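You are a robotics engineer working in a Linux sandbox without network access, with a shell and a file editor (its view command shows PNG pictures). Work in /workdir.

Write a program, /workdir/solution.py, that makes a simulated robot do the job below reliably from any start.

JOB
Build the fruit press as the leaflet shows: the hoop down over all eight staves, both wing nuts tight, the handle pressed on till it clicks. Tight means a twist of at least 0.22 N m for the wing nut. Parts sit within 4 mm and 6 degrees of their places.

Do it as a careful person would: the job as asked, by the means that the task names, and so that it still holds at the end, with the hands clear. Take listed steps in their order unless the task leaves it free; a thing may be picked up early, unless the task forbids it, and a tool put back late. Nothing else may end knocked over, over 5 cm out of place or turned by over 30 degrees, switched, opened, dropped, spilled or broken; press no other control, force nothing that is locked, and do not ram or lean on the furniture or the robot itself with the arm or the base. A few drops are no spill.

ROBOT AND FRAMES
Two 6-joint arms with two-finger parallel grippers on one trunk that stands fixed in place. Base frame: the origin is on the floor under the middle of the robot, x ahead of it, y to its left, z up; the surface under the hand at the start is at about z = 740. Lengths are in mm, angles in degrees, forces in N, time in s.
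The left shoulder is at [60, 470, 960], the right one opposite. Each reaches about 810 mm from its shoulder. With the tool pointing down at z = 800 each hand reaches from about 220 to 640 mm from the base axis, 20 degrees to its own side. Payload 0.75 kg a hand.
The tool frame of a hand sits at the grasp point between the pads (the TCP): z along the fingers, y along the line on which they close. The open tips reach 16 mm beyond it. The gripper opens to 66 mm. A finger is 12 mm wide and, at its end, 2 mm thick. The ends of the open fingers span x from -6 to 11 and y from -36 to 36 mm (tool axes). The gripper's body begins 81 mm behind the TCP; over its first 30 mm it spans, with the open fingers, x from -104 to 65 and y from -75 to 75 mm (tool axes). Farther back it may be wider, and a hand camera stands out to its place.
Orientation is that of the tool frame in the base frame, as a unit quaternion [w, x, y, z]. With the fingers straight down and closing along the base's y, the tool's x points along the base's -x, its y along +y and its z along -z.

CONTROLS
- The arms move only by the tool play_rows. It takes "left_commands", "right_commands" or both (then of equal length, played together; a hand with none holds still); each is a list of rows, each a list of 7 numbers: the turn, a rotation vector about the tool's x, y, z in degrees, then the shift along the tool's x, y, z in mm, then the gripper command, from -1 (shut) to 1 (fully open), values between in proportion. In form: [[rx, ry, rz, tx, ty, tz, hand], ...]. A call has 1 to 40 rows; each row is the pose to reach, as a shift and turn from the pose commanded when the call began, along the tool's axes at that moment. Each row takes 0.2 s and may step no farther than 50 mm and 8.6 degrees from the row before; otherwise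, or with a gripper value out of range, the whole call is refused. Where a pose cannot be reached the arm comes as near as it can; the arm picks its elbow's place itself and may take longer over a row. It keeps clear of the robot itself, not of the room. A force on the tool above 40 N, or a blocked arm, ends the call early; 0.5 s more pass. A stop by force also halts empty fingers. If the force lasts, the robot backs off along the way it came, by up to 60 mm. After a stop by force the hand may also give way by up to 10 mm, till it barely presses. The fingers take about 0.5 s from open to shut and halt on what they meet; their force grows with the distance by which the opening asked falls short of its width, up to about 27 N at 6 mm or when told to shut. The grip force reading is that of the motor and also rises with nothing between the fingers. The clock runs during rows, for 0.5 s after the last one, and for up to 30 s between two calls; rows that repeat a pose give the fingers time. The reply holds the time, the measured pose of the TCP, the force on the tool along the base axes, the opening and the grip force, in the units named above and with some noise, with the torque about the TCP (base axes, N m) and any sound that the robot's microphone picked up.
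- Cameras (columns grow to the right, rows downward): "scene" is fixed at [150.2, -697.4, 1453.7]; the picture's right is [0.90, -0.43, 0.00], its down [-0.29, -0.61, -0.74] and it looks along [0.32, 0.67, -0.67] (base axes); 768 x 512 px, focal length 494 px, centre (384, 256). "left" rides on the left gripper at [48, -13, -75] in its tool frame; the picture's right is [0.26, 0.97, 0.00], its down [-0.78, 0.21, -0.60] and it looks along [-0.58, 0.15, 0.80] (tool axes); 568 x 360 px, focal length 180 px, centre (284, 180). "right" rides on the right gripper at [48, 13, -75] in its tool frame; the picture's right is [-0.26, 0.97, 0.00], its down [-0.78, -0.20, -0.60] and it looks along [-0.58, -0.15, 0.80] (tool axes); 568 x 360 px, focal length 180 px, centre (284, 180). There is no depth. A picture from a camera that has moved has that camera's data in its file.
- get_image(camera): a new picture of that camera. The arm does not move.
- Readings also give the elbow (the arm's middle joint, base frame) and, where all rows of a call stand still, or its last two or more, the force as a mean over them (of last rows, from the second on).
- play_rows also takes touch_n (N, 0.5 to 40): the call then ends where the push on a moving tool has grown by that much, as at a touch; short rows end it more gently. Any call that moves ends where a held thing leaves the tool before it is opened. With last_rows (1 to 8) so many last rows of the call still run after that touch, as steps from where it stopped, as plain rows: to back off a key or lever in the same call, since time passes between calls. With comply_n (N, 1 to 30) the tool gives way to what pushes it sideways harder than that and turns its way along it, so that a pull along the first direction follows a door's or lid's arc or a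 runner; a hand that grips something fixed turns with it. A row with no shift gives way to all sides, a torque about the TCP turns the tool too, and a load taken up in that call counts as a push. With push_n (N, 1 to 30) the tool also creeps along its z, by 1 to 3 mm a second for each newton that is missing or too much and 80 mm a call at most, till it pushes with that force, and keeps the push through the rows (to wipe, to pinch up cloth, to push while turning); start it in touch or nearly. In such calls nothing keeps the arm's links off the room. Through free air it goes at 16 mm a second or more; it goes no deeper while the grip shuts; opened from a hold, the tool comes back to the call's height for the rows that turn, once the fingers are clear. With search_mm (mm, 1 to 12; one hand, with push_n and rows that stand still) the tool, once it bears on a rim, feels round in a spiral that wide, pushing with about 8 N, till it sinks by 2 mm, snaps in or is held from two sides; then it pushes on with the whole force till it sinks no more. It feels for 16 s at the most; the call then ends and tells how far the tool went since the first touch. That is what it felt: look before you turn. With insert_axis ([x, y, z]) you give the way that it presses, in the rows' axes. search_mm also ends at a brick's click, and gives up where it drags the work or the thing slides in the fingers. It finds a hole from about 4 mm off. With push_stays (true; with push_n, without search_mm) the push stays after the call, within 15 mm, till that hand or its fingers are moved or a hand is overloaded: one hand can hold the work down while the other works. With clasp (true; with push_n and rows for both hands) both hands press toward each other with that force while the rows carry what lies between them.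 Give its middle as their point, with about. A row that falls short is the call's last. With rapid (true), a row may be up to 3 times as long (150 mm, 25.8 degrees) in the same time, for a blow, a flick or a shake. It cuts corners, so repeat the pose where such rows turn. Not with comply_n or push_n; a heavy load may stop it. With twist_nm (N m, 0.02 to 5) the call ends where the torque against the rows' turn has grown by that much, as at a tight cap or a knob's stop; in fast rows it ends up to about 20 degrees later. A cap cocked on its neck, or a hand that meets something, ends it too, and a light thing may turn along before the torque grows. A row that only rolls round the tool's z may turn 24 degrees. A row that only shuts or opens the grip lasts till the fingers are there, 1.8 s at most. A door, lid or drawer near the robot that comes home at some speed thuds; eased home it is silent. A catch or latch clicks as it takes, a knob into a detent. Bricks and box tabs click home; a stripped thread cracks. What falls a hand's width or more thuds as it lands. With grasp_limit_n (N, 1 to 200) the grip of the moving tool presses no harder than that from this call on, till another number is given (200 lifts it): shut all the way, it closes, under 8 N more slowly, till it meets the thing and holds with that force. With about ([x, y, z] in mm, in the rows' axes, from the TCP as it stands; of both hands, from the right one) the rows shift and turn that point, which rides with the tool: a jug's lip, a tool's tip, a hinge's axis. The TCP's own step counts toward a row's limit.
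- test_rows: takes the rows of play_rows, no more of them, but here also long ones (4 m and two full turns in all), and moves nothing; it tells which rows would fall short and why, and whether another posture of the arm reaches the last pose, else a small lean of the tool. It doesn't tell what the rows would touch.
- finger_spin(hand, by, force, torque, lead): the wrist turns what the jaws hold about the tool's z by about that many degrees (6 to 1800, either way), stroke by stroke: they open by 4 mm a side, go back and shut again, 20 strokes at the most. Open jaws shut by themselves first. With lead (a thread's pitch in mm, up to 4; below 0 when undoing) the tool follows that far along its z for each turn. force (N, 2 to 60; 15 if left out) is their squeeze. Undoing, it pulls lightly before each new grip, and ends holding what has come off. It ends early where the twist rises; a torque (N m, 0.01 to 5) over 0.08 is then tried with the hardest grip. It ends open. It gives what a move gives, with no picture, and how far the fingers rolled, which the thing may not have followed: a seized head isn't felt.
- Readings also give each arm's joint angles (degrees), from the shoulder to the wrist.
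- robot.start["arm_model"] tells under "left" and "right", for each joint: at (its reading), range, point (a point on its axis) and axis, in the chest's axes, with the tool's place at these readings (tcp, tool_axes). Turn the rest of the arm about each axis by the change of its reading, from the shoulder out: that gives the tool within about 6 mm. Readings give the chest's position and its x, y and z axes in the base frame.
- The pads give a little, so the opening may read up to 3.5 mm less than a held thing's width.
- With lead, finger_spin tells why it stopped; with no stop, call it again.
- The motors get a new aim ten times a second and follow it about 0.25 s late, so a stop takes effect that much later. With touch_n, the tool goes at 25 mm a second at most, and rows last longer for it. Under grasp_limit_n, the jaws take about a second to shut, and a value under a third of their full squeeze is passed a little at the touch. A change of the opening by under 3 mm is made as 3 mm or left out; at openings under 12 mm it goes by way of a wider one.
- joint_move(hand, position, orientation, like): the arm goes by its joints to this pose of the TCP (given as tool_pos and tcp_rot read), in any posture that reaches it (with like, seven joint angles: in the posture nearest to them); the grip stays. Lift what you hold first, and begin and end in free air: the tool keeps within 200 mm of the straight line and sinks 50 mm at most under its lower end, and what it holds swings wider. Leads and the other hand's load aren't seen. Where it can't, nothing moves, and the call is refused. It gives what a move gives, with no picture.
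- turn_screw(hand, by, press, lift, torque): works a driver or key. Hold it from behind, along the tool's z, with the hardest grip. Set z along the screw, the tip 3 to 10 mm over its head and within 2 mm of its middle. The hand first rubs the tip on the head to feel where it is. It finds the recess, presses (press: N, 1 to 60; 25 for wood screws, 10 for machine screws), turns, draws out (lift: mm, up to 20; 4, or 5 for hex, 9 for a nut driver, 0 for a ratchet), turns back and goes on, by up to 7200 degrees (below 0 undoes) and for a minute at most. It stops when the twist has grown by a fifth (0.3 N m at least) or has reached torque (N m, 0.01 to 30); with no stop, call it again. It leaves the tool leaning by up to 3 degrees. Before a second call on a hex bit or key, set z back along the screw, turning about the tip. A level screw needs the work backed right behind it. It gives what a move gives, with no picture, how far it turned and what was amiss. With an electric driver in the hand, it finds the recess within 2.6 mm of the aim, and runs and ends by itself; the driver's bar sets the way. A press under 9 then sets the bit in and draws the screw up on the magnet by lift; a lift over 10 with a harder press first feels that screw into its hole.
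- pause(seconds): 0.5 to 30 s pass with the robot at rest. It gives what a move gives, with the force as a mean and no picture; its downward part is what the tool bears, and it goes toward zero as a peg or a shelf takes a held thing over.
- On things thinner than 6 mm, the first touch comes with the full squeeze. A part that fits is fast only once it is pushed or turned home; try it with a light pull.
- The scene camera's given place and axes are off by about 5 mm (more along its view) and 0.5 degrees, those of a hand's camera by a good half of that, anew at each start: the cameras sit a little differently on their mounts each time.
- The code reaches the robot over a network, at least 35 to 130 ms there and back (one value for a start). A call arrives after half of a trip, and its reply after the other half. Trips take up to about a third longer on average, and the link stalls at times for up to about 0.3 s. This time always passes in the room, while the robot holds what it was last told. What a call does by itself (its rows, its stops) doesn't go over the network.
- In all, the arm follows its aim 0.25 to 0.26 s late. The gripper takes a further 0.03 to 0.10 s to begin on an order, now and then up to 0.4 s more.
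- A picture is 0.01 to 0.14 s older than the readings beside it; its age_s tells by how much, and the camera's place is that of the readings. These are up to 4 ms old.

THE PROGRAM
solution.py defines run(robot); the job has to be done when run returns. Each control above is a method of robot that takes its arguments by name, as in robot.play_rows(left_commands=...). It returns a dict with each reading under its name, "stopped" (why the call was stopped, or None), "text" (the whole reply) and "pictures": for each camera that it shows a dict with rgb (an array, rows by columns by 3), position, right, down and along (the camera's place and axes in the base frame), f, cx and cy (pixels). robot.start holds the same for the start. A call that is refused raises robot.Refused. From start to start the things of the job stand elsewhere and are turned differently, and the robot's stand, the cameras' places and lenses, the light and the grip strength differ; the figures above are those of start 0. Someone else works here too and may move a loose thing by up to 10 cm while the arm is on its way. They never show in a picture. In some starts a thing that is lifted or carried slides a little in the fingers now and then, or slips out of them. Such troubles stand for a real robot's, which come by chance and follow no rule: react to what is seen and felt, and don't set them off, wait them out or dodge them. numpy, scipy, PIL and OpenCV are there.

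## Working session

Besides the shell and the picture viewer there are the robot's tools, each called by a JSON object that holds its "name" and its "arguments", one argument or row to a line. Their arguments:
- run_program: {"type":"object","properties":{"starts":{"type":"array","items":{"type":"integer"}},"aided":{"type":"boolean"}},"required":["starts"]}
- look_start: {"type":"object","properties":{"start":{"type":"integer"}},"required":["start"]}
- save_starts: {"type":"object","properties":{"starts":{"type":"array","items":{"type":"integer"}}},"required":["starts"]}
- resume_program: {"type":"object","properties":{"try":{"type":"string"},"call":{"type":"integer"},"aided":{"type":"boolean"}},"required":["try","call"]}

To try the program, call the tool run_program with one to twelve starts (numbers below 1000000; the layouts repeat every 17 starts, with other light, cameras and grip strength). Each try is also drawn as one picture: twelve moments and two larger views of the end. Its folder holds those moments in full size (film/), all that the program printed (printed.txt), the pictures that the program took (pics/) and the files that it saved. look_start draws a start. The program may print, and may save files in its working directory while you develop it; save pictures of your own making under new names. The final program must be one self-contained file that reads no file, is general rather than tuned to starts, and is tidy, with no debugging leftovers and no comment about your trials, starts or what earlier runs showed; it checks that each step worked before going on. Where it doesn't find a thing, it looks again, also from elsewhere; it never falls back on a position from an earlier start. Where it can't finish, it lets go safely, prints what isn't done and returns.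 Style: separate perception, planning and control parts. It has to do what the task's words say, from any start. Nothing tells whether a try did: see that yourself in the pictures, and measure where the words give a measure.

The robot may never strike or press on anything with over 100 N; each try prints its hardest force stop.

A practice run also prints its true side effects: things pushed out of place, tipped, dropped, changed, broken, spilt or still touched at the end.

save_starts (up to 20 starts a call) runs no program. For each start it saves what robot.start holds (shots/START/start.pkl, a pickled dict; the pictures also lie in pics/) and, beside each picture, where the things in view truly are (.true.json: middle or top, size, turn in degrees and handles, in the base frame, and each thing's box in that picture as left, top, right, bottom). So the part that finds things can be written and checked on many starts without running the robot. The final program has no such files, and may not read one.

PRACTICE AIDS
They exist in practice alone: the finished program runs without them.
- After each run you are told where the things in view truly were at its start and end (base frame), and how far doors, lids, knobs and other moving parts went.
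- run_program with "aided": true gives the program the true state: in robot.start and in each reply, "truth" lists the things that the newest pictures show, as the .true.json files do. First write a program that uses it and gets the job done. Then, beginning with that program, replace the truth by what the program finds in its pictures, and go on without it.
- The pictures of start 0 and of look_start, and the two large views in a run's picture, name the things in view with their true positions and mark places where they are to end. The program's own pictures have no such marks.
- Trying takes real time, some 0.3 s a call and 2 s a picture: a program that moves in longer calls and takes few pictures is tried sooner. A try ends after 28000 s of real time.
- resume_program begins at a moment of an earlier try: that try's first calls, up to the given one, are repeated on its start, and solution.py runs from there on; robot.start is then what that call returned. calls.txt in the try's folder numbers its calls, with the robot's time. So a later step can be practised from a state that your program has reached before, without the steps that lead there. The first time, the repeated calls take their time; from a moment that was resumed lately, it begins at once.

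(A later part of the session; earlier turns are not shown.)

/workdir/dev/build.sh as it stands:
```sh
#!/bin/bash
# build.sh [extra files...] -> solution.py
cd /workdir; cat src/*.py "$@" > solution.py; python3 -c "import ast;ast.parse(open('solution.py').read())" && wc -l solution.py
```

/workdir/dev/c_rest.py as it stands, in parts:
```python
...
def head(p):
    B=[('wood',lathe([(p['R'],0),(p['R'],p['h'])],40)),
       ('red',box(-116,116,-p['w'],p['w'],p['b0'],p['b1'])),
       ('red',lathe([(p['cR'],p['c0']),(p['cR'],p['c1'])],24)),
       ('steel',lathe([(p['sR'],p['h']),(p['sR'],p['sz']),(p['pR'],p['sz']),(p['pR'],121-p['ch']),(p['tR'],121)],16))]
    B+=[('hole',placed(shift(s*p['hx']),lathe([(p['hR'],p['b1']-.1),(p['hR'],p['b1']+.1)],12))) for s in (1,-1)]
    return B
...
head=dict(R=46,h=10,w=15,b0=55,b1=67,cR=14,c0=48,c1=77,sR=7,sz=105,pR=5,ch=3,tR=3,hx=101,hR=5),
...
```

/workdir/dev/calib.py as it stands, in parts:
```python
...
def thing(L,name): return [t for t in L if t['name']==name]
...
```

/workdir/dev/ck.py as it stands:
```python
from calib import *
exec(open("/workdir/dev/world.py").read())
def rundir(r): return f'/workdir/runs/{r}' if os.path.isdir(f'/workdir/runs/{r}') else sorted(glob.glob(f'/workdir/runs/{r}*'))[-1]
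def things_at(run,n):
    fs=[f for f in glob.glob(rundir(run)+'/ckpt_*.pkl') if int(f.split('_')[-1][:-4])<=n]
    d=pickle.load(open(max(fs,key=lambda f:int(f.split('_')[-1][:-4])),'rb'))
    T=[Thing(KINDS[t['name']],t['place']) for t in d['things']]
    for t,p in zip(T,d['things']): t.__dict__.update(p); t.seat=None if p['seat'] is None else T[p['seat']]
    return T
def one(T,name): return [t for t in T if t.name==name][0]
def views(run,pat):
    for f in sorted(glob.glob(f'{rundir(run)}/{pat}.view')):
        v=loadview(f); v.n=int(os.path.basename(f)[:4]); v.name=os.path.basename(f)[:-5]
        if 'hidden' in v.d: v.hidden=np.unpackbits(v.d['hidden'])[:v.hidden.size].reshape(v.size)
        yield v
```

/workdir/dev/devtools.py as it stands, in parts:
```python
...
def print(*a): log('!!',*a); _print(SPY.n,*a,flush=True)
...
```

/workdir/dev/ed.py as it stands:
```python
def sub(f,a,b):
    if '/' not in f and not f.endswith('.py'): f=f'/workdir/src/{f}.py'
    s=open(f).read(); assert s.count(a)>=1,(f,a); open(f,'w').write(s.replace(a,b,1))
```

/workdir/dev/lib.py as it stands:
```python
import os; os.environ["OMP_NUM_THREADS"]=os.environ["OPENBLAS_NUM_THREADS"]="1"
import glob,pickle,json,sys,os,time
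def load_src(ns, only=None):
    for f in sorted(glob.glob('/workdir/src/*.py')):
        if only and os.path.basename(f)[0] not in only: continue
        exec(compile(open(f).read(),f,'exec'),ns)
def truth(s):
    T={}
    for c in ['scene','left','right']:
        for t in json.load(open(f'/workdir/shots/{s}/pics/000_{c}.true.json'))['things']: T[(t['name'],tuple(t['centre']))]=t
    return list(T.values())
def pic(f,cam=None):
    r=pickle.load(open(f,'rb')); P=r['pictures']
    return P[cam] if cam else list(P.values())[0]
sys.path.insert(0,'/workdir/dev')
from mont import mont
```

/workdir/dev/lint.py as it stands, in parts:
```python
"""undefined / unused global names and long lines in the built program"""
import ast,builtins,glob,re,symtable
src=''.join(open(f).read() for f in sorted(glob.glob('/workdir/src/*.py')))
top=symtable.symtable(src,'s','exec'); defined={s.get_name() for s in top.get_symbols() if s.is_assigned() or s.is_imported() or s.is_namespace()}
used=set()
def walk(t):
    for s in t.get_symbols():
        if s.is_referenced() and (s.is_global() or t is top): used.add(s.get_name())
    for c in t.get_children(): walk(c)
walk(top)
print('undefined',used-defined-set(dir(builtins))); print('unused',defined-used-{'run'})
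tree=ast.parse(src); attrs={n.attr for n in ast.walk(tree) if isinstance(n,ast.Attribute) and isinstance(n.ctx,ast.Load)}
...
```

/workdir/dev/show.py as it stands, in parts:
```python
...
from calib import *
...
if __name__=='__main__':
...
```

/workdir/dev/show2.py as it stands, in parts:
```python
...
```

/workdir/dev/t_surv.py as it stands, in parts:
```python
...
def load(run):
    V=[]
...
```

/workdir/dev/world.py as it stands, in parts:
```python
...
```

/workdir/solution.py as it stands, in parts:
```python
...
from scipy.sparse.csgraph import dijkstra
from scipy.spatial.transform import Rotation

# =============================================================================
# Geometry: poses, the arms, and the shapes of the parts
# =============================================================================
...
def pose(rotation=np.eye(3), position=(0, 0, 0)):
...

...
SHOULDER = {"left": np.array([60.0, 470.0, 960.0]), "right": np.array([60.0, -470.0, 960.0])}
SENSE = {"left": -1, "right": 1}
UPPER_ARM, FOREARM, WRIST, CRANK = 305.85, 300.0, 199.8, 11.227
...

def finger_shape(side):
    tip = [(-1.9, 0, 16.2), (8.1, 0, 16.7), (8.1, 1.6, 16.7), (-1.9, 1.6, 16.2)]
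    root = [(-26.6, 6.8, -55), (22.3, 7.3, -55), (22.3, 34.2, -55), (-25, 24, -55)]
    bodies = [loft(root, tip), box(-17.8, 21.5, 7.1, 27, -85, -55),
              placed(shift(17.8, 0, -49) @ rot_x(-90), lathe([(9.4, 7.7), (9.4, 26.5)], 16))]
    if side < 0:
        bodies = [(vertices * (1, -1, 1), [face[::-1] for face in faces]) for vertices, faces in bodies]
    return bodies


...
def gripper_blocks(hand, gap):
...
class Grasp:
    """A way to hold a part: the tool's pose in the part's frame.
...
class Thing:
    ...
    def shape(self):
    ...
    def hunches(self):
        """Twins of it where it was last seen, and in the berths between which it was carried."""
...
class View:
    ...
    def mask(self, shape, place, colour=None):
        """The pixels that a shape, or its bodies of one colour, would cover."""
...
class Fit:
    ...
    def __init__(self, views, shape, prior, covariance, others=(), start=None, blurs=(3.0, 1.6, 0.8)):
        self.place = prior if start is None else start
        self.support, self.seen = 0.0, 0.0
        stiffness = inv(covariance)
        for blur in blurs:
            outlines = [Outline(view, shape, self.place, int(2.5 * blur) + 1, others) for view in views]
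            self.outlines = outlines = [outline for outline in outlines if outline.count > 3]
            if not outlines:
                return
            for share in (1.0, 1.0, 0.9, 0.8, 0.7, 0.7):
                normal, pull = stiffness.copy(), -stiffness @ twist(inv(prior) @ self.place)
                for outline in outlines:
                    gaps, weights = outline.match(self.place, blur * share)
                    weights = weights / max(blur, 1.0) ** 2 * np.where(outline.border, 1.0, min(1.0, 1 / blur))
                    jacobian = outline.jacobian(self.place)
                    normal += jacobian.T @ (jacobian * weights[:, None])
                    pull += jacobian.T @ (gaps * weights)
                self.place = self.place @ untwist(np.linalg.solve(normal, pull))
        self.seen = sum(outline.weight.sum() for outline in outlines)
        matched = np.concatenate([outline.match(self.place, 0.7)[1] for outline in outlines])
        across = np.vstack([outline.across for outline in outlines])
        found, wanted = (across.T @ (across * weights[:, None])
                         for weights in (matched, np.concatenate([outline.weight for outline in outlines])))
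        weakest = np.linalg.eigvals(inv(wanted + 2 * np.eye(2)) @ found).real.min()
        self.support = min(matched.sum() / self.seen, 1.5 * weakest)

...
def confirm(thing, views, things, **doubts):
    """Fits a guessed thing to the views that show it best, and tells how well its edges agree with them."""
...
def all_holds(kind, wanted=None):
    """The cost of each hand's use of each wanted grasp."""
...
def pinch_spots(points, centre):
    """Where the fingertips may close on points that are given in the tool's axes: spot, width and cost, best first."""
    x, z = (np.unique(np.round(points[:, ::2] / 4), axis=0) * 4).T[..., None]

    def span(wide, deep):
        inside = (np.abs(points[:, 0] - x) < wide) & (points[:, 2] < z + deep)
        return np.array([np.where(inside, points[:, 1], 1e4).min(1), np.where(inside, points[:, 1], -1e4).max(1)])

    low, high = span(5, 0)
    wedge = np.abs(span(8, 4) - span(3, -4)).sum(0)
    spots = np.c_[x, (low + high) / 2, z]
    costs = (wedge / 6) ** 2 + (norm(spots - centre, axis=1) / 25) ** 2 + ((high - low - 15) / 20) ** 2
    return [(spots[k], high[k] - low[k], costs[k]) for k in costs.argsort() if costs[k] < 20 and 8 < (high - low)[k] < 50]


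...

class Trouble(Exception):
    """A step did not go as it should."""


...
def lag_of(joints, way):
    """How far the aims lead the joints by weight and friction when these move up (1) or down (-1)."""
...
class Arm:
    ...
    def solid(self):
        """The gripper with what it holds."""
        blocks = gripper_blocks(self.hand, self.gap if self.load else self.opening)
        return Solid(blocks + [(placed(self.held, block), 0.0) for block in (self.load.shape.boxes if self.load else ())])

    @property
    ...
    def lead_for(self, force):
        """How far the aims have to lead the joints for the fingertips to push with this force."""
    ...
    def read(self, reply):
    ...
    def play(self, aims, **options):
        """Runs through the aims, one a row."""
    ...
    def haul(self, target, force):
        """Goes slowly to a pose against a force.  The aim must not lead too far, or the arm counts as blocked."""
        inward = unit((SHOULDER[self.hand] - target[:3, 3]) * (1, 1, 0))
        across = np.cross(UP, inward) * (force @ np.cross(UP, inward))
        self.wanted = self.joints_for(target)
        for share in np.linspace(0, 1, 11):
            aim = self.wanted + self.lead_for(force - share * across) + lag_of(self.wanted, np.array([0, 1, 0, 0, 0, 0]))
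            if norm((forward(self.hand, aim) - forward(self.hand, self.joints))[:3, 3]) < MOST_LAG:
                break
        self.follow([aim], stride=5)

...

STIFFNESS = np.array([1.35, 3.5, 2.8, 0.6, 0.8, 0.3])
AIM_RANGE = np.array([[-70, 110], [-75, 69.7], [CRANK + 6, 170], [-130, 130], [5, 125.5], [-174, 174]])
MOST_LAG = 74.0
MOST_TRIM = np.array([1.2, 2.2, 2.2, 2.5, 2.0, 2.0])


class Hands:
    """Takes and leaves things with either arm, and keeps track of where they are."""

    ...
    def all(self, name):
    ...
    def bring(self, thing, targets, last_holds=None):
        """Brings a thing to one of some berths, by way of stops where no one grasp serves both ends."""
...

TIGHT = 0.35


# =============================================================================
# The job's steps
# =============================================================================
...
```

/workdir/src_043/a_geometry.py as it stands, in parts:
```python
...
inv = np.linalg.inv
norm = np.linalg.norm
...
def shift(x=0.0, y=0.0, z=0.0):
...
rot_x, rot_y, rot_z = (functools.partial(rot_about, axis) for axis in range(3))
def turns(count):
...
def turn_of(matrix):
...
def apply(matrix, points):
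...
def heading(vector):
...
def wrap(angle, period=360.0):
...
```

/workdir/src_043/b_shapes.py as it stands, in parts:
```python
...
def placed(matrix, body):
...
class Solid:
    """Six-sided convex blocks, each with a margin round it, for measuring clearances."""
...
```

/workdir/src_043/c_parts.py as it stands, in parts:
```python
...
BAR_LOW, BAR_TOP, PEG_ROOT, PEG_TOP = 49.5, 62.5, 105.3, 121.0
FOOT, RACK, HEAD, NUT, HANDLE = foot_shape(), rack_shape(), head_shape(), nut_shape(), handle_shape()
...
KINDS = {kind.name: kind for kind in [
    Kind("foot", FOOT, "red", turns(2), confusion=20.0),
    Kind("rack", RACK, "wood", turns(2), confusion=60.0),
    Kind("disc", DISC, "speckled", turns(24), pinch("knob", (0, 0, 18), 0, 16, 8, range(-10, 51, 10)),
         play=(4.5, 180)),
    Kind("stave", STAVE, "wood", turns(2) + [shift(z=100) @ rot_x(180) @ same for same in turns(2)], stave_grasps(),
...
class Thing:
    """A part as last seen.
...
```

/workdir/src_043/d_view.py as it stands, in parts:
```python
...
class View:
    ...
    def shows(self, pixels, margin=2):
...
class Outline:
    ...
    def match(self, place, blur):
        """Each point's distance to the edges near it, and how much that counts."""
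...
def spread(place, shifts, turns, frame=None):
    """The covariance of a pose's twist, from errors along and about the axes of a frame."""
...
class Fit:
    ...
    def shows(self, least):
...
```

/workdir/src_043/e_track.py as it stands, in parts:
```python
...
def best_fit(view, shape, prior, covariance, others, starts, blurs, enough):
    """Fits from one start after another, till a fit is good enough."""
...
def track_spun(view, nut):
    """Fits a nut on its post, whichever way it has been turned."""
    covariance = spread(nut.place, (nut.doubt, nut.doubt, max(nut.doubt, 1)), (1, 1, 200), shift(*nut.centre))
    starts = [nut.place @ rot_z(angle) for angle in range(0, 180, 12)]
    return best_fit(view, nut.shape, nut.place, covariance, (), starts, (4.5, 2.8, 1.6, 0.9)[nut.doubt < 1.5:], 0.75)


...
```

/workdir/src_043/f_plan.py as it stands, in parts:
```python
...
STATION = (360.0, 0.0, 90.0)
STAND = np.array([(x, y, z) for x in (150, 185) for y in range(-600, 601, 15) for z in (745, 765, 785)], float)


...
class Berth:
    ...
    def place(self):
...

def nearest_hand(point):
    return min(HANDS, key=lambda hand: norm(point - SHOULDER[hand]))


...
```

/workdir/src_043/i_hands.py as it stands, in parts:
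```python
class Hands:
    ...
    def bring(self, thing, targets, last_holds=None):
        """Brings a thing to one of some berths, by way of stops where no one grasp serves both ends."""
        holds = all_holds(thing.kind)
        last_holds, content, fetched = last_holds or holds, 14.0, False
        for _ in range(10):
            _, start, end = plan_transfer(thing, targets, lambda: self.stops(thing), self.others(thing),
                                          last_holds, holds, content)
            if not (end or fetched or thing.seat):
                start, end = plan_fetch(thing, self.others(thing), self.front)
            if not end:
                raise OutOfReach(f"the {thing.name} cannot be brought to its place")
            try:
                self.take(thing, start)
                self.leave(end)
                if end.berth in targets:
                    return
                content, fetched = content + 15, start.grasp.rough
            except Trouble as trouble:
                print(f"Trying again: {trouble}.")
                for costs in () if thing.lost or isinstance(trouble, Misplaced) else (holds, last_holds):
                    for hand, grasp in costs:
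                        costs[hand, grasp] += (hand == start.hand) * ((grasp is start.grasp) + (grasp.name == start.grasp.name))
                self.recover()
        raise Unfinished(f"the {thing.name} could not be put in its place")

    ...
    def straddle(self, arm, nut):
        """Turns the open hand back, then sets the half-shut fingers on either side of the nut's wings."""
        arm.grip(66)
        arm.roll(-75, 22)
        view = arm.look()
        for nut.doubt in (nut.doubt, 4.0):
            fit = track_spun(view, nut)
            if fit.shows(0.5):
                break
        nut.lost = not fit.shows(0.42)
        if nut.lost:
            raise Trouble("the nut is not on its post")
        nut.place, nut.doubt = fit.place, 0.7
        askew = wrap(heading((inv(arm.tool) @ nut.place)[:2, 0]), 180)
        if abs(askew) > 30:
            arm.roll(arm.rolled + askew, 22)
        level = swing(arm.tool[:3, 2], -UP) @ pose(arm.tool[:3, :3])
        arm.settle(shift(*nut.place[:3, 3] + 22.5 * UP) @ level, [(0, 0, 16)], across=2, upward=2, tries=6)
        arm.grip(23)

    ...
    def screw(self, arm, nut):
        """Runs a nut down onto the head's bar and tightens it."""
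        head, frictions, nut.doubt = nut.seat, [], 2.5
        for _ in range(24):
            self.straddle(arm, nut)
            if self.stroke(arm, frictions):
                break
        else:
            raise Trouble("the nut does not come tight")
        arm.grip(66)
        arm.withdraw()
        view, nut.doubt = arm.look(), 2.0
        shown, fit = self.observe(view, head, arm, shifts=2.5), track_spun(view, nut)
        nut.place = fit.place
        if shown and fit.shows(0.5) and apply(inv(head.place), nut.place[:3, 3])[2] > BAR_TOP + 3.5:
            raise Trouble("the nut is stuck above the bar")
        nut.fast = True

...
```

```bash
cd /workdir/dev && cat > t_spun2.py <<'EOF'
from ck import *
import re
def spun(view,place,doubt,wide):
    cov=spread(place,(doubt,doubt,max(doubt,1)),(1,1,200),shift(*apply(place,NUT.centre)))
    spots=[place]+[shift(*side[:2,0]*doubt)@place for side in turns(4) if wide]
    starts=[p@rot_z(a) for p in spots for a in range(0,180,12)]
    return best_fit(view,KINDS['nut'].fitted,place,cov,(),starts,(4.5,2.8,1.6,.9)[doubt<1.5:],.62 if wide else .75)
allS=[]
for run in sorted(glob.glob('/workdir/runs/04[23]_start*')):
    L=[l.split() for l in open(run+'/log.txt') if re.match(r'\d+ spun',l)]
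    allS+=[float(l[2]) for l in L]
    for n in sorted({int(l[0]) for l in L if float(l[2])<0.55}):
        for v in views(os.path.basename(run),f'{n:04d}_spun'):
            T=min([t for t in v.d['truth'] if t['name']=='wing nut'],key=lambda t:norm(t['centre']-v.d['prior'][:3,3]))
            t0=time.time(); f=spun(v,v.d['prior'],4.0,True)
            print(run[-11:],n,[l[2] for l in L if int(l[0])==n],'yaw err',round(wrap(heading(v.d['place'][:2,0])-T['yaw'],180)),'->',round(f.support,2),f.place[:3,3]+(0,0,11)-T['centre'],round(wrap(heading(f.place[:2,0])-T['yaw'],180),1),round(time.time()-t0,1))
print(np.percentile(allS,[1,2,5,10,50]).round(2).tolist(),len(allS))
EOF
python3 t_spun2.py
```

```text
042_start37 788 ['0.52'] yaw err 8 -> 0.71 [5.32 1.59 2.14] 0.3 0.0
042_start37 975 ['0.48', '0.48'] yaw err 12 -> 0.66 [ 9.06 -2.56  3.31] -1.0 0.3
042_start37 1021 ['0.43', '0.43'] yaw err 29 -> 0.44 [ 9.49 -3.49  4.67] 29.1 0.6
042_start37 1038 ['0.47'] yaw err -6 -> 0.63 [ 6.9  -0.73  1.05] 0.7 0.0
042_start39 1229 ['0.54'] yaw err 13 -> 0.77 [6.69 0.31 3.36] 0.2 0.3
042_start39 1256 ['0.54'] yaw err 12 -> 0.54 [6.59 0.83 2.9 ] 11.9 0.5
042_start39 1264 ['0.51'] yaw err 11 -> 0.73 [6.69 0.32 3.74] 0.1 0.0
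042_start39 1272 ['0.52'] yaw err 11 -> 0.74 [6.69 0.4  3.12] 0.1 0.3
042_start39 1284 ['0.51'] yaw err 12 -> 0.73 [6.64 0.44 3.38] 0.5 0.3
042_start39 1293 ['0.53'] yaw err 28 -> 0.74 [6.95 0.   4.21] 0.0 0.0
042_start42 893 ['0.53'] yaw err -2 -> 0.54 [-2.77 -1.07  1.7 ] -1.8 0.6
042_start42 1101 ['0.52'] yaw err 7 -> 0.7 [-4.46  0.53  2.73] 0.3 0.0
042_start44 809 ['0.48', '0.5'] yaw err 7 -> 0.6 [ 1.75 -2.19  1.71] -1.3 0.6
042_start44 981 ['0.49', '0.73'] yaw err -1 -> 0.73 [ 3.61 -6.49  1.18] -0.8 0.0
042_start46 759 ['0.51'] yaw err 5 -> 0.63 [0.36 2.02 2.4 ] 0.2 0.0
042_start46 924 ['0.46', '0.75'] yaw err 0 -> 0.75 [ 3.4  -1.46  3.42] 0.4 0.0
042_start46 959 ['0.45', '0.7'] yaw err 1 -> 0.7 [ 3.41 -1.61  2.66] 0.8 0.0
042_start50 816 ['0.51'] yaw err 4 -> 0.65 [ 1.74 -2.99  1.84] -0.7 0.0
042_start50 1062 ['0.51'] yaw err -6 -> 0.62 [ 1.22 -5.72  0.35] -0.4 0.1
043_start51 771 ['0.47', '0.72'] yaw err 0 -> 0.72 [ 0.15 -2.51  1.75] -0.0 0.0
043_start51 825 ['0.53'] yaw err 6 -> 0.69 [ 0.29 -2.98  1.99] -0.1 0.4
043_start51 1039 ['0.51'] yaw err 7 -> 0.69 [-3.    0.14  2.07] 0.3 0.0
043_start52 879 ['0.44'] yaw err -2 -> 0.65 [0.18 1.52 1.29] 0.2 0.5
043_start53 800 ['0.46', '0.47'] yaw err 11 -> 0.47 [ 7.71 -1.02  2.31] 11.1 0.6
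043_start53 932 ['0.46', '0.59'] yaw err 1 -> 0.59 [3.37 1.44 3.76] 0.6 0.6
043_start53 949 ['0.51'] yaw err 6 -> 0.63 [3.8  2.26 3.2 ] -0.8 0.0
043_start55 942 ['0.48', '0.63'] yaw err 0 -> 0.63 [-1.8   2.18  2.51] -0.4 0.0
043_start55 1035 ['0.54'] yaw err 0 -> 0.55 [1.7  3.89 3.68] -0.7 0.6
043_start57 860 ['0.44', '0.45'] yaw err 22 -> 0.55 [ 0.02 -7.11  2.81] -0.3 0.6
043_start57 869 ['0.45', '0.46'] yaw err 26 -> 0.46 [ 0.33 -6.45  2.01] 26.4 0.6
043_start57 877 ['0.45', '0.46'] yaw err 27 -> 0.46 [ 0.46 -6.37  1.38] 27.4 0.6
043_start57 885 ['0.46', '0.47'] yaw err 25 -> 0.47 [ 0.64 -7.11  3.12] 24.8 0.6
043_start57 894 ['0.44', '0.45'] yaw err 33 -> 0.45 [ 0.67 -6.85  3.01] 33.1 0.6
043_start57 902 ['0.49', '0.49'] yaw err 25 -> 0.49 [ 0.8  -7.32  2.8 ] 24.9 0.6
043_start57 910 ['0.48', '0.47'] yaw err 24 -> 0.49 [ 0.82 -6.83  2.64] 13.9 0.6
043_start58 808 ['0.51'] yaw err 15 -> 0.76 [8.4  3.83 0.85] 1.2 0.4
043_start58 842 ['0.52'] yaw err 15 -> 0.75 [8.55 4.03 0.02] 1.2 0.0
043_start58 850 ['0.51'] yaw err 13 -> 0.71 [8.64 4.23 0.68] 0.7 0.0
043_start58 859 ['0.54'] yaw err 15 -> 0.74 [8.39 4.09 0.96] 1.5 0.4
043_start58 868 ['0.53'] yaw err 14 -> 0.72 [8.6  3.92 0.8 ] 1.4 0.4
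043_start58 878 ['0.52'] yaw err 27 -> 0.72 [8.1  3.65 0.68] 0.8 0.0
043_start58 886 ['0.48', '0.5'] yaw err 13 -> 0.52 [ 8.73  4.57 -0.6 ] 10.0 0.6
043_start62 1043 ['0.44', '0.67'] yaw err 0 -> 0.67 [-3.06  7.24  4.  ] 0.1 0.0
043_start64 881 ['0.34', '0.36'] yaw err 11 -> 0.68 [-1.08  2.33  5.72] 0.0 0.4
043_start64 935 ['0.52'] yaw err 7 -> 0.66 [-1.5   2.01  5.93] -0.0 0.0
043_start64 1009 ['0.36'] yaw err -32 -> 0.54 [2.65 4.88 6.54] -0.1 0.7
043_start65 1093 ['0.52'] yaw err 7 -> 0.69 [-0.77  5.93  1.1 ] 0.3 0.0
043_start66 956 ['0.49', '0.58'] yaw err 1 -> 0.59 [ 1.22 -4.49  4.66] 1.7 0.7
043_start66 1204 ['0.44', '0.47'] yaw err 10 -> 0.67 [-2.71  1.46  3.98] 1.0 0.4
043_start66 1220 ['0.37'] yaw err 27 -> 0.65 [-0.33  3.75  7.62] -0.3 0.2
[0.43, 0.45, 0.47, 0.52, 0.68] 544
```

```bash
cd /workdir/dev && python3 show2.py 3 043_start57:0869_spun 043_start57:0894_spun 043_start53:0800_spun 043_start58:0886_spun 042_start37:1021_spun 042_start39:1256_spun 2>&1 | tail -3
```

```text
(no output)
```

View /workdir/v/a.png

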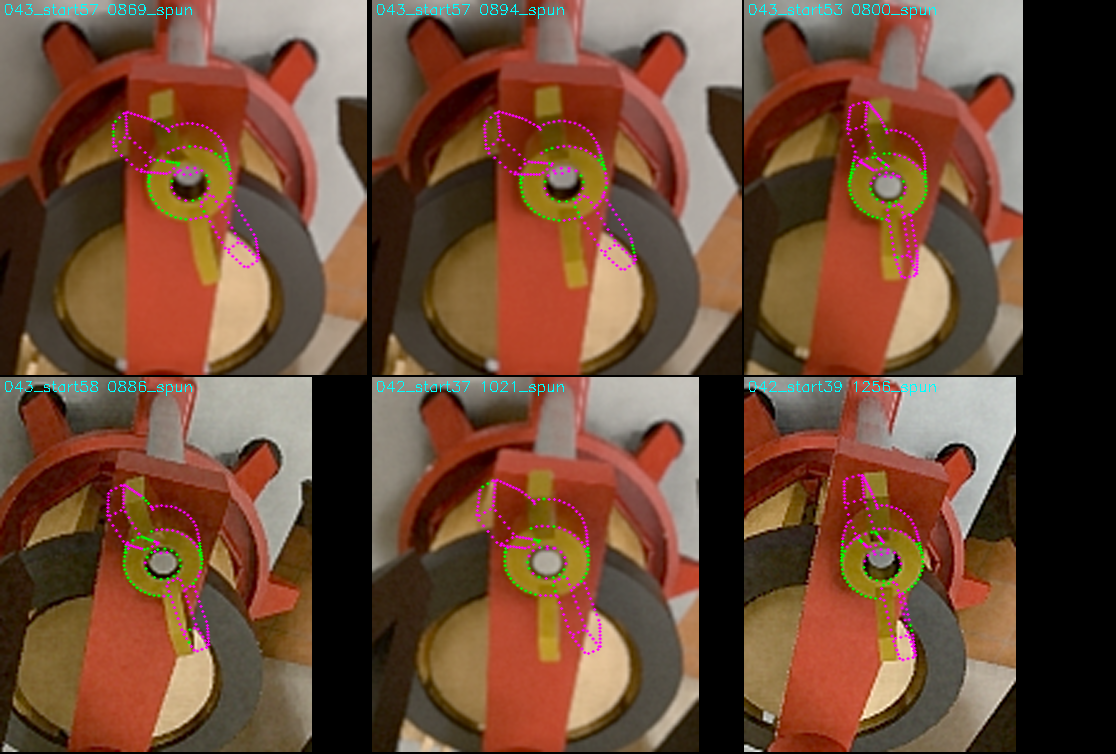

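```bash
cd /workdir/dev && cat > e_tmp.py <<'EOF'
from ed import sub
sub('e_track','''    """Fits a nut on its post, whichever way it has been turned."""
    covariance = spread(nut.place, (nut.doubt, nut.doubt, max(nut.doubt, 1)), (1, 1, 200), shift(*nut.centre))
    starts = [nut.place @ rot_z(angle) for angle in range(0, 180, 12)]
    return best_fit(view, nut.shape, nut.place, covariance, (), starts, (4.5, 2.8, 1.6, 0.9)[nut.doubt < 1.5:], 0.75)
''','''    """Fits a nut on its post, whichever way it has been turned: a rough search finds its hub, a fine one its wings."""
    def search(spots, step, blurs):
        starts = [spot @ rot_z(angle) for spot in spots for angle in range(0, 180, step)]
        return best_fit(view, nut.shape, nut.place, covariance, (), starts, blurs, 0.68)

    covariance = spread(nut.place, (nut.doubt, nut.doubt, max(nut.doubt, 1)), (1, 1, 200), shift(*nut.centre))
    aside = [shift(*side[:2, 0] * nut.doubt) @ nut.place for side in turns(4) if nut.doubt > 3]
    rough = search([nut.place, *aside], 12, (4.5, 2.8, 1.6, 0.9)[nut.doubt < 1.5:])
    return search([rough.place], 5, (1.6, 0.9))
''')
EOF
python3 e_tmp.py; head -20 calib.py | cut -c1-200; cat > t_spun2.py <<'EOF'
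from ck import *
import re
R=[]
for run in sorted(glob.glob('/workdir/runs/04[23]_start*')):
    L=[l.split() for l in open(run+'/log.txt') if re.match(r'\d+ spun',l)]
    last=None
    for v in views(os.path.basename(run),'*_spun'):
        T=min([t for t in v.d['truth'] if t['name']=='wing nut'],key=lambda t:norm(t['centre']-v.d['prior'][:3,3]))
        first=last is None or norm(last-v.d['prior'][:3,3])>50; last=v.d['prior'][:3,3]
        nut=Thing(KINDS['nut'],v.d['prior']); nut.seat=1
        t0=time.time()
        for nut.doubt in (2.5 if first else .7,4.0):
            f=track_spun(v,nut)
            if f.shows(.56): break
        e=wrap(heading(f.place[:2,0])-T['yaw'],180); R.append((f.support,abs(e),abs(wrap(heading(v.d['place'][:2,0])-T['yaw'],180)),time.time()-t0))
        if f.support<.54 or abs(e)>4: print(run[-11:],v.n,nut.doubt,round(f.support,2),f.place[:3,3]-v.d['prior'][:3,3],round(e,1))
R=np.array(R); print(np.percentile(R,[1,5,50,95,99],axis=0).round(2).tolist(),len(R))
EOF
python3 t_spun2.py
```

```text
from lib import *
load_src(globals())
np.set_printoptions(precision=2,suppress=True,linewidth=200)
def qp(r,h): q=r[h+'_tcp_rot']; return pose(Rotation.from_quat([*q[1:],q[0]]).as_matrix(), r[h+'_tool_pos'])
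def draw(view,items,sc=3,box=None,gamma=.7,others=(),pad=12,maxw=None):
    im=(255*(view.rgb[:,:,::-1]/255.)**gamma).astype(np.uint8)
    os_=[Outline(view,s,T,2,[x for x in items if x[1] is not T]+list(others)) for s,T in items]
    os2=[(o,T) for o,(s,T) in zip(os_,items) if o.count]
    if box is None:
        if os2:
            P=np.vstack([o.pixels for o,T in os2]); x0,y0=np.maximum(P.min(0)-pad,0).astype(int); x1,y1=(P.max(0)+pad).astype(int)
        else: x0,y0,x1,y1=0,0,568,360
    else: x0,y0,x1,y1=box
    im=im[y0:y1,x0:x1]
    if maxw: sc=min(maxw[0]/im.shape[1],maxw[1]/im.shape[0])
    im=cv2.resize(im,None,fx=sc,fy=sc,interpolation=cv2.INTER_CUBIC)
    for o,T in os2:
        w=o.match(T,.7)[1]/np.maximum(o.weight,1e-6)
        for p,ww in zip(o.pixels,w):
            c=((p-(x0,y0)+.5)*sc-.5)*16
042_start37 1021 4.0 0.54 [-1.66  3.85 -3.11] 0.2
043_start53 800 4.0 0.45 [-0.09  0.99 -2.48] 26.4
043_start57 902 4.0 0.5 [-2.63  3.41 -3.25] 2.4
043_start57 910 4.0 0.49 [-0.08  0.67 -1.49] 24.4
043_start64 1009 4.0 0.51 [ 7.51  1.41 -2.02] -0.1
[[0.55, 0.01, 0.01, 0.01], [0.6, 0.04, 0.04, 0.01], [0.68, 0.48, 0.51, 0.16], [0.75, 1.43, 10.88, 0.28], [0.76, 2.2, 27.13, 1.05]] 522
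```

```bash
cd /workdir/dev && cat > e_tmp.py <<'EOF'
from ed import sub
sub('f_plan','''STAND = np.array([(x, y, z) for x in (150, 185) for y in range(-600, 601, 15) for z in (745, 765, 785)], float)
''','''STAND = np.array([(x - depth, y, z) for z in range(740, 951, 15) for x in [np.interp(z, (860, 950), (181, 135))]
                  for depth in (0, 25) for y in range(-600, 601, 15)], float)
''')
sub('i_hands','''            if fit.shows(0.5):
                break
        nut.lost''','''            if fit.shows(0.56):
                break
        nut.lost''')
sub('i_hands','''        if shown and fit.shows(0.5) and apply(inv(head.place), nut.place[:3, 3])[2] > BAR_TOP + 3.5:
''','''        high = shown and fit.shows(0.5) and apply(inv(head.place), nut.place[:3, 3])[2] > BAR_TOP + 4
        if high and len(frictions) < 9:
''')
sub('i_hands','''                for costs in () if thing.lost or isinstance(trouble, Misplaced) else (holds, last_holds):
                    for hand, grasp in costs:
                        costs[hand, grasp] += (hand == start.hand) * ((grasp is start.grasp) + (grasp.name == start.grasp.name))
''','''                if not (thing.lost or isinstance(trouble, Misplaced)):
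                    failures += 1
                    holds, last_holds = shun(holds, start, failures), shun(last_holds, start, failures)
''')
sub('i_hands','''        last_holds, content, fetched = last_holds or holds, 14.0, False
''','''        last_holds, content, fetched, failures = last_holds or holds, 14.0, False, 0
''')
sub('f_plan','''def nearest_hand(point):''','''def shun(holds, failed, weight):
    """The holds, with those dearer that are like a stance that has failed."""
    def likeness(grasp):
        return (grasp.name == failed.grasp.name) + max(0, 2 - norm(turn_of(inv(grasp.tool) @ failed.grasp.tool)) / 15)

    return {(hand, grasp): cost + weight * likeness(grasp) * (hand == failed.hand) for (hand, grasp), cost in holds.items()}


def nearest_hand(point):''')
EOF
python3 e_tmp.py; python3 lint.py | tail -20; cat dry.py
```

```text
undefined set()
unused set()
unused methods []
unused attrs {'outlines'}
long 15 lines 2361
"""Plan-only dry run: dry.py starts..."""
exec(open('calib.py').read())
exec(open('world.py').read())
FRONT={0:216,1:216,2:222,3:202,4:262,5:262,6:212,7:266,8:222}
class DryArm:
    solid=Arm.solid
    def __init__(s,robot,h): s.hand=h; s.tool=parked(h); s.load=None; s.opening=s.gap=66
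    def joints_for(s,t): return inverse(s.hand,t)
    def glide(s,r): s.tool=forward(s.hand,r[-1])
    def withdraw(s): pass
    def regain(s): pass
    def grip(s,o): s.opening=o
Arm=DryArm
OUT=[]
def take(self,t,st):
    a=self.arms[st.hand]; a.opening=st.opening; t.place=st.place; self.travel(a,st.tools[3]); a.tool=st.tools[1]; a.load=t; a.grasp=st.grasp; a.held=inv(st.grasp.tool); a.gap=st.grasp.width; t.seat=None; self.c=st.cost
def leave(self,st):
    a=self.arms[st.hand]; t=a.load; self.travel(a,st.tools[1]); t.put(st.place,st.berth.base,st.berth.entry); a.load=None; a.tool=st.tools[3]; a.opening=st.opening
    OUT.append(f"{t.name[:4]}:{st.hand[0]}{st.grasp.name[0]}{st.grasp.lean}({self.c:.0f},{st.cost:.0f})"+(f'r{max(stretch(st.hand,x) for x in st.tools):.0f}' if t.name=='handle' else '')+('' if st.berth.base else f'@{t.centre[0]:.0f},{t.centre[1]:.0f}'))
def draw_(self,foot,st,path):
    a=self.arms[st.hand]; a.opening=st.opening; self.travel(a,st.tools[3]); foot.place=on_table(*path[-1]+RNG.normal(size=3)*(4,4,4)); a.tool=foot.place@st.grasp.tool@shift(z=-55); OUT.append(f'draw:{st.hand[0]}{planar(foot.place).round().astype(int).tolist()}')
Hands.take,Hands.leave,Hands.draw=take,leave,draw_
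def screw(self,a,n): OUT.append(f'screw{stretch(a.hand,a.tool):.0f}')
Hands.screw=screw; Hands.press=lambda *a:None; Hands.clicked=True
_go=Hands.go
def go(self,arm,target):
    try: _go(self,arm,target)
    except Trouble:
        cl=cloud_of(self.others(arm.load)); sol=gripper_solid(arm.hand,round(arm.opening))
        print('noway',arm.hand,arm.load and arm.load.name,OUT[-1],[(T[:3,3],inverse(arm.hand,T),sol.clearance(T,cl,30),arm_clearance(arm.hand,inverse(arm.hand,T),sol,cl,30)) for T in (arm.tool,target)]); raise
Hands.go=go
def world(s):
    W=world_from_truth(truth(s%17)); rack=[t for t in W if t.name=='rack'][0]; W=[t for t in W if t.name!='stave']
    for g in slots(rack): t=Thing(KINDS['stave'],g[0].place); t.put(g[0].place,rack,g[0].entry); W.append(t)
    return W
if __name__=='__main__':
  for s in map(int,sys.argv[1:]):
    RNG=np.random.default_rng(s); J=Job(None); J.hands.things=world(s); J.hands.front=FRONT.get(s%17,240); J.steps.pop(0); OUT.clear(); t0=time.time(); J.run()
    print(s,' '.join(OUT),round(time.time()-t0),flush=True)
```

```bash
cd /workdir/dev && (OMP_NUM_THREADS=1 OPENBLAS_NUM_THREADS=1 python3 dry.py 8 0 2 4 6 10 12 14 16 > /tmp/dry_a.txt 2>&1 &) ; (OMP_NUM_THREADS=1 OPENBLAS_NUM_THREADS=1 python3 dry.py 1 3 5 7 9 11 13 15 > /tmp/dry_b.txt 2>&1 &) ; sleep 5; cd /workdir; awk 'length>120 {print FILENAME": "FNR": "$0}' src/*.py
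```

```text
src/e_where.py: 38:     return (mask / mask.sum() - border / border.sum()).astype(np.float32) / 2, np.average(corners[..., 2].mean(1), weights=areas)
src/e_where.py: 102:              if support > 0.4 and score + support > 0.85 and all(norm(thing.centre - item.centre) > 12 for item in things)]
src/f_plan.py: 74:     return {(hand, grasp): cost + weight * likeness(grasp) * (hand == failed.hand) for (hand, grasp), cost in holds.items()}
src/f_plan.py: 91:             self.tools = [self.tool, shift(z=berth.lift) @ self.tool, self.tool @ shift(z=-25), self.tool @ shift(z=-55)]
src/f_plan.py: 250:     return [(spots[k], high[k] - low[k], costs[k]) for k in costs.argsort() if costs[k] < 20 and 8 < (high - low)[k] < 50]
src/f_plan.py: 263:                 fitting.append(Grasp("rough", inv(thing.place) @ tool, width, lean, cost + 8 * axes[2, 1] ** 2, rough=True))
src/f_plan.py: 318:         tool = shift(*spot) @ rot_z(heading(spot - SHOULDER[hand]) - heading(goal[:3, 3] - SHOULDER[hand])) @ pose(goal[:3, :3])
src/h_control.py: 41:     return np.array([0, -0.3 - load, -0.35, 0, -0.15, 0]) + way * np.array([0.12, 0.85 * max(load - 0.3, 0.1), 0.25, 0, 0, 0.1])
src/h_control.py: 63:         return Solid(blocks + [(placed(self.held, block), 0.0) for block in (self.load.shape.boxes if self.load else ())])
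src/h_control.py: 163:             aim = self.wanted + self.lead_for(force - share * across) + lag_of(self.wanted, np.array([0, 1, 0, 0, 0, 0]))
src/h_control.py: 204:         self.play([np.r_[self.aim[:5], last] for last in np.linspace(self.aim[5], SENSE[self.hand] * angle, count + 1)[1:]],
src/i_hands.py: 93:         support, found = max([(confirm(twin, views, known), twin) for twin in whole.hunches()], key=lambda pair: pair[0])
src/i_hands.py: 199:         """Sets the held thing down at a berth and lets go; where it does not go in, tries again a little to one side."""
src/j_job.py: 71:         """Stands a thing off the foot's path, where one of these hands can take it; tells whether that could be done."""
src/j_job.py: 135:         self.hands.bring(head, posts, all_holds(head.kind, lambda grasp: grasp.name == "along" and 0 <= grasp.lean <= 30))
```

```bash
cd /workdir/dev && cat > e_tmp.py <<'EOF'
from ed import sub
sub('e_where','''    return (mask / mask.sum() - border / border.sum()).astype(np.float32) / 2, np.average(corners[..., 2].mean(1), weights=areas)
''','''    template = (mask / mask.sum() - border / border.sum()) / 2
    return template.astype(np.float32), np.average(corners[..., 2].mean(1), weights=areas)
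''')
sub('e_where','''             if support > 0.4 and score + support > 0.85 and all(norm(thing.centre - item.centre) > 12 for item in things)]
''','''             if support > 0.4 and score + support > 0.85
             and all(norm(thing.centre - item.centre) > 12 for item in things)]
''')
sub('f_plan','''    def likeness(grasp):
        return (grasp.name == failed.grasp.name) + max(0, 2 - norm(turn_of(inv(grasp.tool) @ failed.grasp.tool)) / 15)

    return {(hand, grasp): cost + weight * likeness(grasp) * (hand == failed.hand) for (hand, grasp), cost in holds.items()}
''','''    def likeness(hand, grasp):
        angle = norm(turn_of(inv(grasp.tool) @ failed.grasp.tool))
        return (hand == failed.hand) * ((grasp.name == failed.grasp.name) + max(0, 2 - angle / 15))

    return {hold: cost + weight * likeness(*hold) for hold, cost in holds.items()}
''')
sub('f_plan','''            self.tools = [self.tool, shift(z=berth.lift) @ self.tool, self.tool @ shift(z=-25), self.tool @ shift(z=-55)]
''','''            self.tools = [self.tool, shift(z=berth.lift) @ self.tool]
            self.tools += [self.tool @ shift(z=-back) for back in (25, 55)]
''')
sub('f_plan','''    costs = (wedge / 6) ** 2 + (norm(spots - centre, axis=1) / 25) ** 2 + ((high - low - 15) / 20) ** 2
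    return [(spots[k], high[k] - low[k], costs[k]) for k in costs.argsort() if costs[k] < 20 and 8 < (high - low)[k] < 50]
''','''    costs = (wedge / 6) ** 2 + (norm(spots - centre, axis=1) / 25) ** 2 + ((widths - 15) / 20) ** 2
    return [(spots[k], widths[k], costs[k]) for k in costs.argsort() if costs[k] < 20 and 8 < widths[k] < 50]
''')
sub('f_plan','''    spots = np.c_[x, (low + high) / 2, z]
''','''    spots, widths = np.c_[x, (low + high) / 2, z], high - low
''')
sub('f_plan','''                fitting.append(Grasp("rough", inv(thing.place) @ tool, width, lean, cost + 8 * axes[2, 1] ** 2, rough=True))
''','''                slant = 8 * axes[2, 1] ** 2
                fitting.append(Grasp("rough", inv(thing.place) @ tool, width, lean, cost + slant, rough=True))
''')
sub('f_plan','''        tool = shift(*spot) @ rot_z(heading(spot - SHOULDER[hand]) - heading(goal[:3, 3] - SHOULDER[hand])) @ pose(goal[:3, :3])
''','''        swivel = heading(spot - SHOULDER[hand]) - heading(goal[:3, 3] - SHOULDER[hand])
        tool = shift(*spot) @ rot_z(swivel) @ pose(goal[:3, :3])
''')
sub('h_control','''    return np.array([0, -0.3 - load, -0.35, 0, -0.15, 0]) + way * np.array([0.12, 0.85 * max(load - 0.3, 0.1), 0.25, 0, 0, 0.1])
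''','''    friction = np.array([0.12, 0.85 * max(load - 0.3, 0.1), 0.25, 0, 0, 0.1])
    return np.array([0, -0.3 - load, -0.35, 0, -0.15, 0]) + way * friction
''')
sub('h_control','''        blocks = gripper_blocks(self.hand, self.gap if self.load else self.opening)
        return Solid(blocks + [(placed(self.held, block), 0.0) for block in (self.load.shape.boxes if self.load else ())])
''','''        if not self.load:
            return Solid(gripper_blocks(self.hand, self.opening))
        carried = [(placed(self.held, block), 0.0) for block in self.load.shape.boxes]
        return Solid(gripper_blocks(self.hand, self.gap) + carried)
''')
sub('h_control','''        for share in np.linspace(0, 1, 11):
            aim = self.wanted + self.lead_for(force - share * across) + lag_of(self.wanted, np.array([0, 1, 0, 0, 0, 0]))
''','''        unloaded = self.wanted + lag_of(self.wanted, np.array([0, 1, 0, 0, 0, 0]))
        for share in np.linspace(0, 1, 11):
            aim = unloaded + self.lead_for(force - share * across)
''')
sub('h_control','''        self.play([np.r_[self.aim[:5], last] for last in np.linspace(self.aim[5], SENSE[self.hand] * angle, count + 1)[1:]],
                  **options)
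''','''        readings = np.linspace(self.aim[5], SENSE[self.hand] * angle, count + 1)[1:]
        self.play([np.r_[self.aim[:5], reading] for reading in readings], **options)
''')
sub('i_hands','''        support, found = max([(confirm(twin, views, known), twin) for twin in whole.hunches()], key=lambda pair: pair[0])
''','''        sightings = [(confirm(twin, views, known), twin) for twin in whole.hunches()]
        support, found = max(sightings, key=lambda pair: pair[0])
''')
sub('i_hands','''"""Sets the held thing down at a berth and lets go; where it does not go in, tries again a little to one side."""''','''"""Sets the held thing down at a berth and lets go; if it does not go in, tries a little to one side."""''')
sub('j_job','''"""Stands a thing off the foot's path, where one of these hands can take it; tells whether that could be done."""''','''"""Stands a thing off the foot's path, where one of these hands can take it; tells whether that worked."""''')
sub('j_job','''        self.hands.bring(head, posts, all_holds(head.kind, lambda grasp: grasp.name == "along" and 0 <= grasp.lean <= 30))
''','''        holds = all_holds(head.kind, lambda grasp: grasp.name == "along" and 0 <= grasp.lean <= 30)
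        self.hands.bring(head, posts, holds)
''')
sub('d_view','''            self.outlines = outlines = [''','''            outlines = [''')
# constants to the head of their part
sub('h_control','''


STIFFNESS = np.array([1.35, 3.5, 2.8, 0.6, 0.8, 0.3])
AIM_RANGE = np.array([[-70, 110], [-75, 69.7], [CRANK + 6, 170], [-130, 130], [5, 125.5], [-174, 174]])
MOST_LAG = 74.0
MOST_TRIM = np.array([1.2, 2.2, 2.2, 2.5, 2.0, 2.0])
''','\n')
sub('i_hands','''


TIGHT = 0.35
''','\n')
sub('h_control','''class Trouble(Exception):''','''STIFFNESS = np.array([1.35, 3.5, 2.8, 0.6, 0.8, 0.3])   # of the joints, in N m for each degree
AIM_RANGE = np.array([[-70, 110], [-75, 69.7], [CRANK + 6, 170], [-130, 130], [5, 125.5], [-174, 174]])
MOST_TRIM = np.array([1.2, 2.2, 2.2, 2.5, 2.0, 2.0])
MOST_LAG = 74.0
TIGHT = 0.35                                            # N m beyond the friction of the wrist


class Trouble(Exception):''')
sub('b_shapes','def finger_shape(side):','\ndef finger_shape(side):') if not open('/workdir/src/b_shapes.py').read().startswith('\n\n') else None
EOF
python3 e_tmp.py; python3 lint.py; grep -n "outlines" *.py | grep -v "^t_\|^c_\|sol_" | head; cd ..; dev/build.sh; python3 - <<'EOF'
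import re
L=open('/workdir/solution.py').read().split('\n')
for i,l in enumerate(L):
    if re.match(r'(def|class|@)',l) and not L[i-1].startswith('@'):
        n=0
        while L[i-1-n]=='': n+=1
        if n!=2: print(i+1,n,l)
    if l=='' and L[i-1]=='' and L[i-2]=='' : print('3 blanks',i+1)
    if l.startswith('# ====') and L[i-1]=='' : print('head',i+1,L[i-2]=='' )
    if l!=l.rstrip(): print('trail',i+1)
EOF
```

```text
undefined set()
unused set()
unused methods []
unused attrs set()
long 0 lines 2371
calib.py:38:            for ol in F.outlines:
e_tmp.py:72:sub('d_view','''            self.outlines = outlines = [''','''            outlines = [''')
2371 solution.py
head 19 False
278 1 def finger_shape(side):
head 568 False
572 1 def ramp(value, low, high):
3 blanks 820
821 3 def nearby(thing, things):
head 1046 True
head 1511 True
head 2209 True
2213 1 class Job:Traceback (most recent call last):
  File "/workdir/dev/e_tmp.py", line 95, in <module>
    sub('b_shapes','def finger_shape(side):','\ndef finger_shape(side):') if not open('/workdir/src/b_shapes.py').read().startswith('\n\n') else None
    ~~~^^^^^^^^^^^^^^^^^^^^^^^^^^^^^^^^^^^^^^^^^^^^^^^^^^^^^^^^^^^^^^^^^^
  File "/workdir/dev/ed.py", line 3, in sub
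    s=open(f).read(); assert s.count(a)>=1,(f,a); open(f,'w').write(s.replace(a,b,1))
                             ^^^^^^^^^^^^^
AssertionError: ('/workdir/src/b_shapes.py', 'def finger_shape(side):')
```

```bash
cd /workdir && python3 - <<'EOF'
import glob,re
for k,f in enumerate(sorted(glob.glob('src/*.py'))):
    s=open(f).read().strip('\n')+'\n'
    s=re.sub(r'(# =+\n)\n(def |class )',r'\1\n\n\2',s)
    s=s.replace('import Rotation\n\n# ==','import Rotation\n\n\n# ==')
    s=re.sub(r'([^\n])\n\n(def finger_shape)',r'\1\n\n\n\2',s)
    open(f,'w').write(('\n\n' if k else '')+s)
EOF
grep -n "def finger_shape" -B4 src/*.py | head; dev/build.sh; python3 - <<'EOF'
import re
L=open('/workdir/solution.py').read().split('\n')
for i,l in enumerate(L):
    if re.match(r'(def|class|@)',l) and not L[i-1].startswith('@'):
        n=0
        while L[i-1-n]=='': n+=1
        if n!=2: print(i+1,n,l)
    if l=='' and L[i-1]=='' and L[i-2]=='' : print('3 blanks',i+1)
EOF
sleep 420; cat /tmp/dry_a.txt /tmp/dry_b.txt | cut -c1-420
```

```text
src/c_parts.py-1-
src/c_parts.py-2-
src/c_parts.py:3:def finger_shape(side):
2375 solution.py
The press is built.
8 nut:lb10(1,21)@290,30 nut:lt-70(1,4)@395,375 nut:rt50(3,5)@410,-315 draw:r[348, -79, 147] draw:r[354, -34, 121] disc:rk0(3,3) stav:le30(0,1) stav:lf15(0,0) stav:lf15(0,0) stav:lf25(1,2) stav:lf35(1,5) stav:lf30(1,5) stav:lf-5(0,0) stav:le20(0,6) stav:lf5(0,0) hoop:rw10(0,0) head:ra10(1,1) nut:rt0(0,0) screw544 nut:lt0(0,0) screw535 hand:lh-40(3,15)r592 117
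The press is built.
0 nut:lr50(29,5)@395,375 nut:lt65(0,6)@470,420 nut:rt75(4,6)@440,-450 disc:rk0(3,4)@560,-450 draw:l[375, 31, 105] draw:r[356, -5, 108] disc:rk0(3,3) stav:le25(0,1) stav:le20(0,1) stav:le10(0,1) stav:le5(0,1) stav:lf35(1,6) stav:lf20(0,1) stav:lf5(0,0) stav:lf5(0,0) hoop:rw0(0,0) head:ra20(1,1) nut:rt0(0,0) screw545 nut:lt0(0,0) screw517 hand:lh-30(1,5)r565 155
The press is built.
2 nut:lt75(1,6)@380,390 nut:rt-95(0,14)@425,-240 nut:rt-50(4,3)@455,-270 draw:r[369, -58, -75] draw:l[343, -30, -76] draw:r[353, -22, -69] disc:rk-10(3,3) stav:le25(0,1) stav:lf15(0,0) stav:lf10(0,0) stav:lf20(0,2) stav:lf35(1,6) stav:lf25(0,1) stav:lf5(0,0) stav:lf0(0,0) hoop:rw0(0,0) head:ra10(1,1) nut:rt0(0,0) screw536 nut:lt0(0,0) screw527 hand:lh-30(0,6)r581 103
The press is built.
1 nut:rt-65(1,11)@290,-135 nut:lt-25(1,2)@395,405 nut:rt-70(1,5)@395,-465 draw:l[355, 40, -74] draw:l[349, 8, -66] disc:rk40(9,6) stav:le20(0,0) stav:lf10(0,0) stav:lf5(0,0) stav:le-10(0,1) stav:lf20(0,1) stav:lf15(0,0) stav:lf5(0,0) stav:lf5(0,0) hoop:rw0(0,0) head:ra20(1,1) nut:rt0(0,0) screw557 nut:lt0(0,0) screw502 hand:lh-20(0,4)r580 121
The press is built.
3 nut:lt75(0,6)@395,360 nut:rt-45(2,2)@440,-450 disc:rk0(3,4)@485,-240 draw:r[366, -50, -64] draw:l[356, -11, -55] disc:rk0(3,3) stav:le25(0,1) stav:lf10(0,0) stav:lf10(0,0) stav:le-5(0,2) stav:lf25(0,2) stav:lf20(0,1) stav:lf0(0,0) stav:lf5(0,0) hoop:rw0(0,0) head:ra20(1,1) nut:rt0(0,1) screw565 nut:lt0(0,0) screw519 hand:lh-40(1,6)r570 77
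The press is built.
5 nut:lt-70(1,4)@395,375 nut:rt75(1,8)@485,-300 disc:rk0(3,6)@530,-555 draw:r[389, -145, -48] draw:r[377, -41, -77] disc:rk0(3,3) stav:le35(1,2) stav:lf25(1,1) stav:lf15(0,0) stav:lf20(0,2) stav:lf40(5,11) stav:rf5(0,0) stav:lf25(0,2) stav:lf10(0,1) stav:lf-10(0,0) hoop:rw0(0,0) head:ra10(1,1) nut:rt0(0,0) screw527 nut:lt0(0,0) screw557 hand:lr30(1,1)r514@455,330 hand:lh-40(3,6)r572 79
The press is built.
7 nut:lb10(1,20)@380,105 nut:lt-70(2,4)@425,420 nut:rr40(9,5)@335,-150 nut:rt-65(3,8)@320,-345 draw:l[378, 19, -82] disc:rk-10(3,3) stav:le20(0,1) stav:le20(0,1) stav:le10(0,0) stav:le5(0,0) stav:lf5(0,6) stav:rf15(0,1) stav:lf10(0,0) stav:lf5(0,0) stav:le30(1,7) stav:lf5(0,0) hoop:rw0(0,0) head:ra30(1,2) nut:rt0(1,1) screw561 nut:lt0(0,0) screw519 hand:lh-30(1,3)r569 165
```

```bash
sleep 560; cat /tmp/dry_a.txt /tmp/dry_b.txt | grep -c "is built"; cat /tmp/dry_a.txt /tmp/dry_b.txt | grep -v "is built" | grep -v "^[0-9]"; pgrep -f dry.py
```

```text
17
```

```bash
cd /workdir && cp -r src src_045 && dev/build.sh dev/devtools.py
```

```text
2467 solution.py
```

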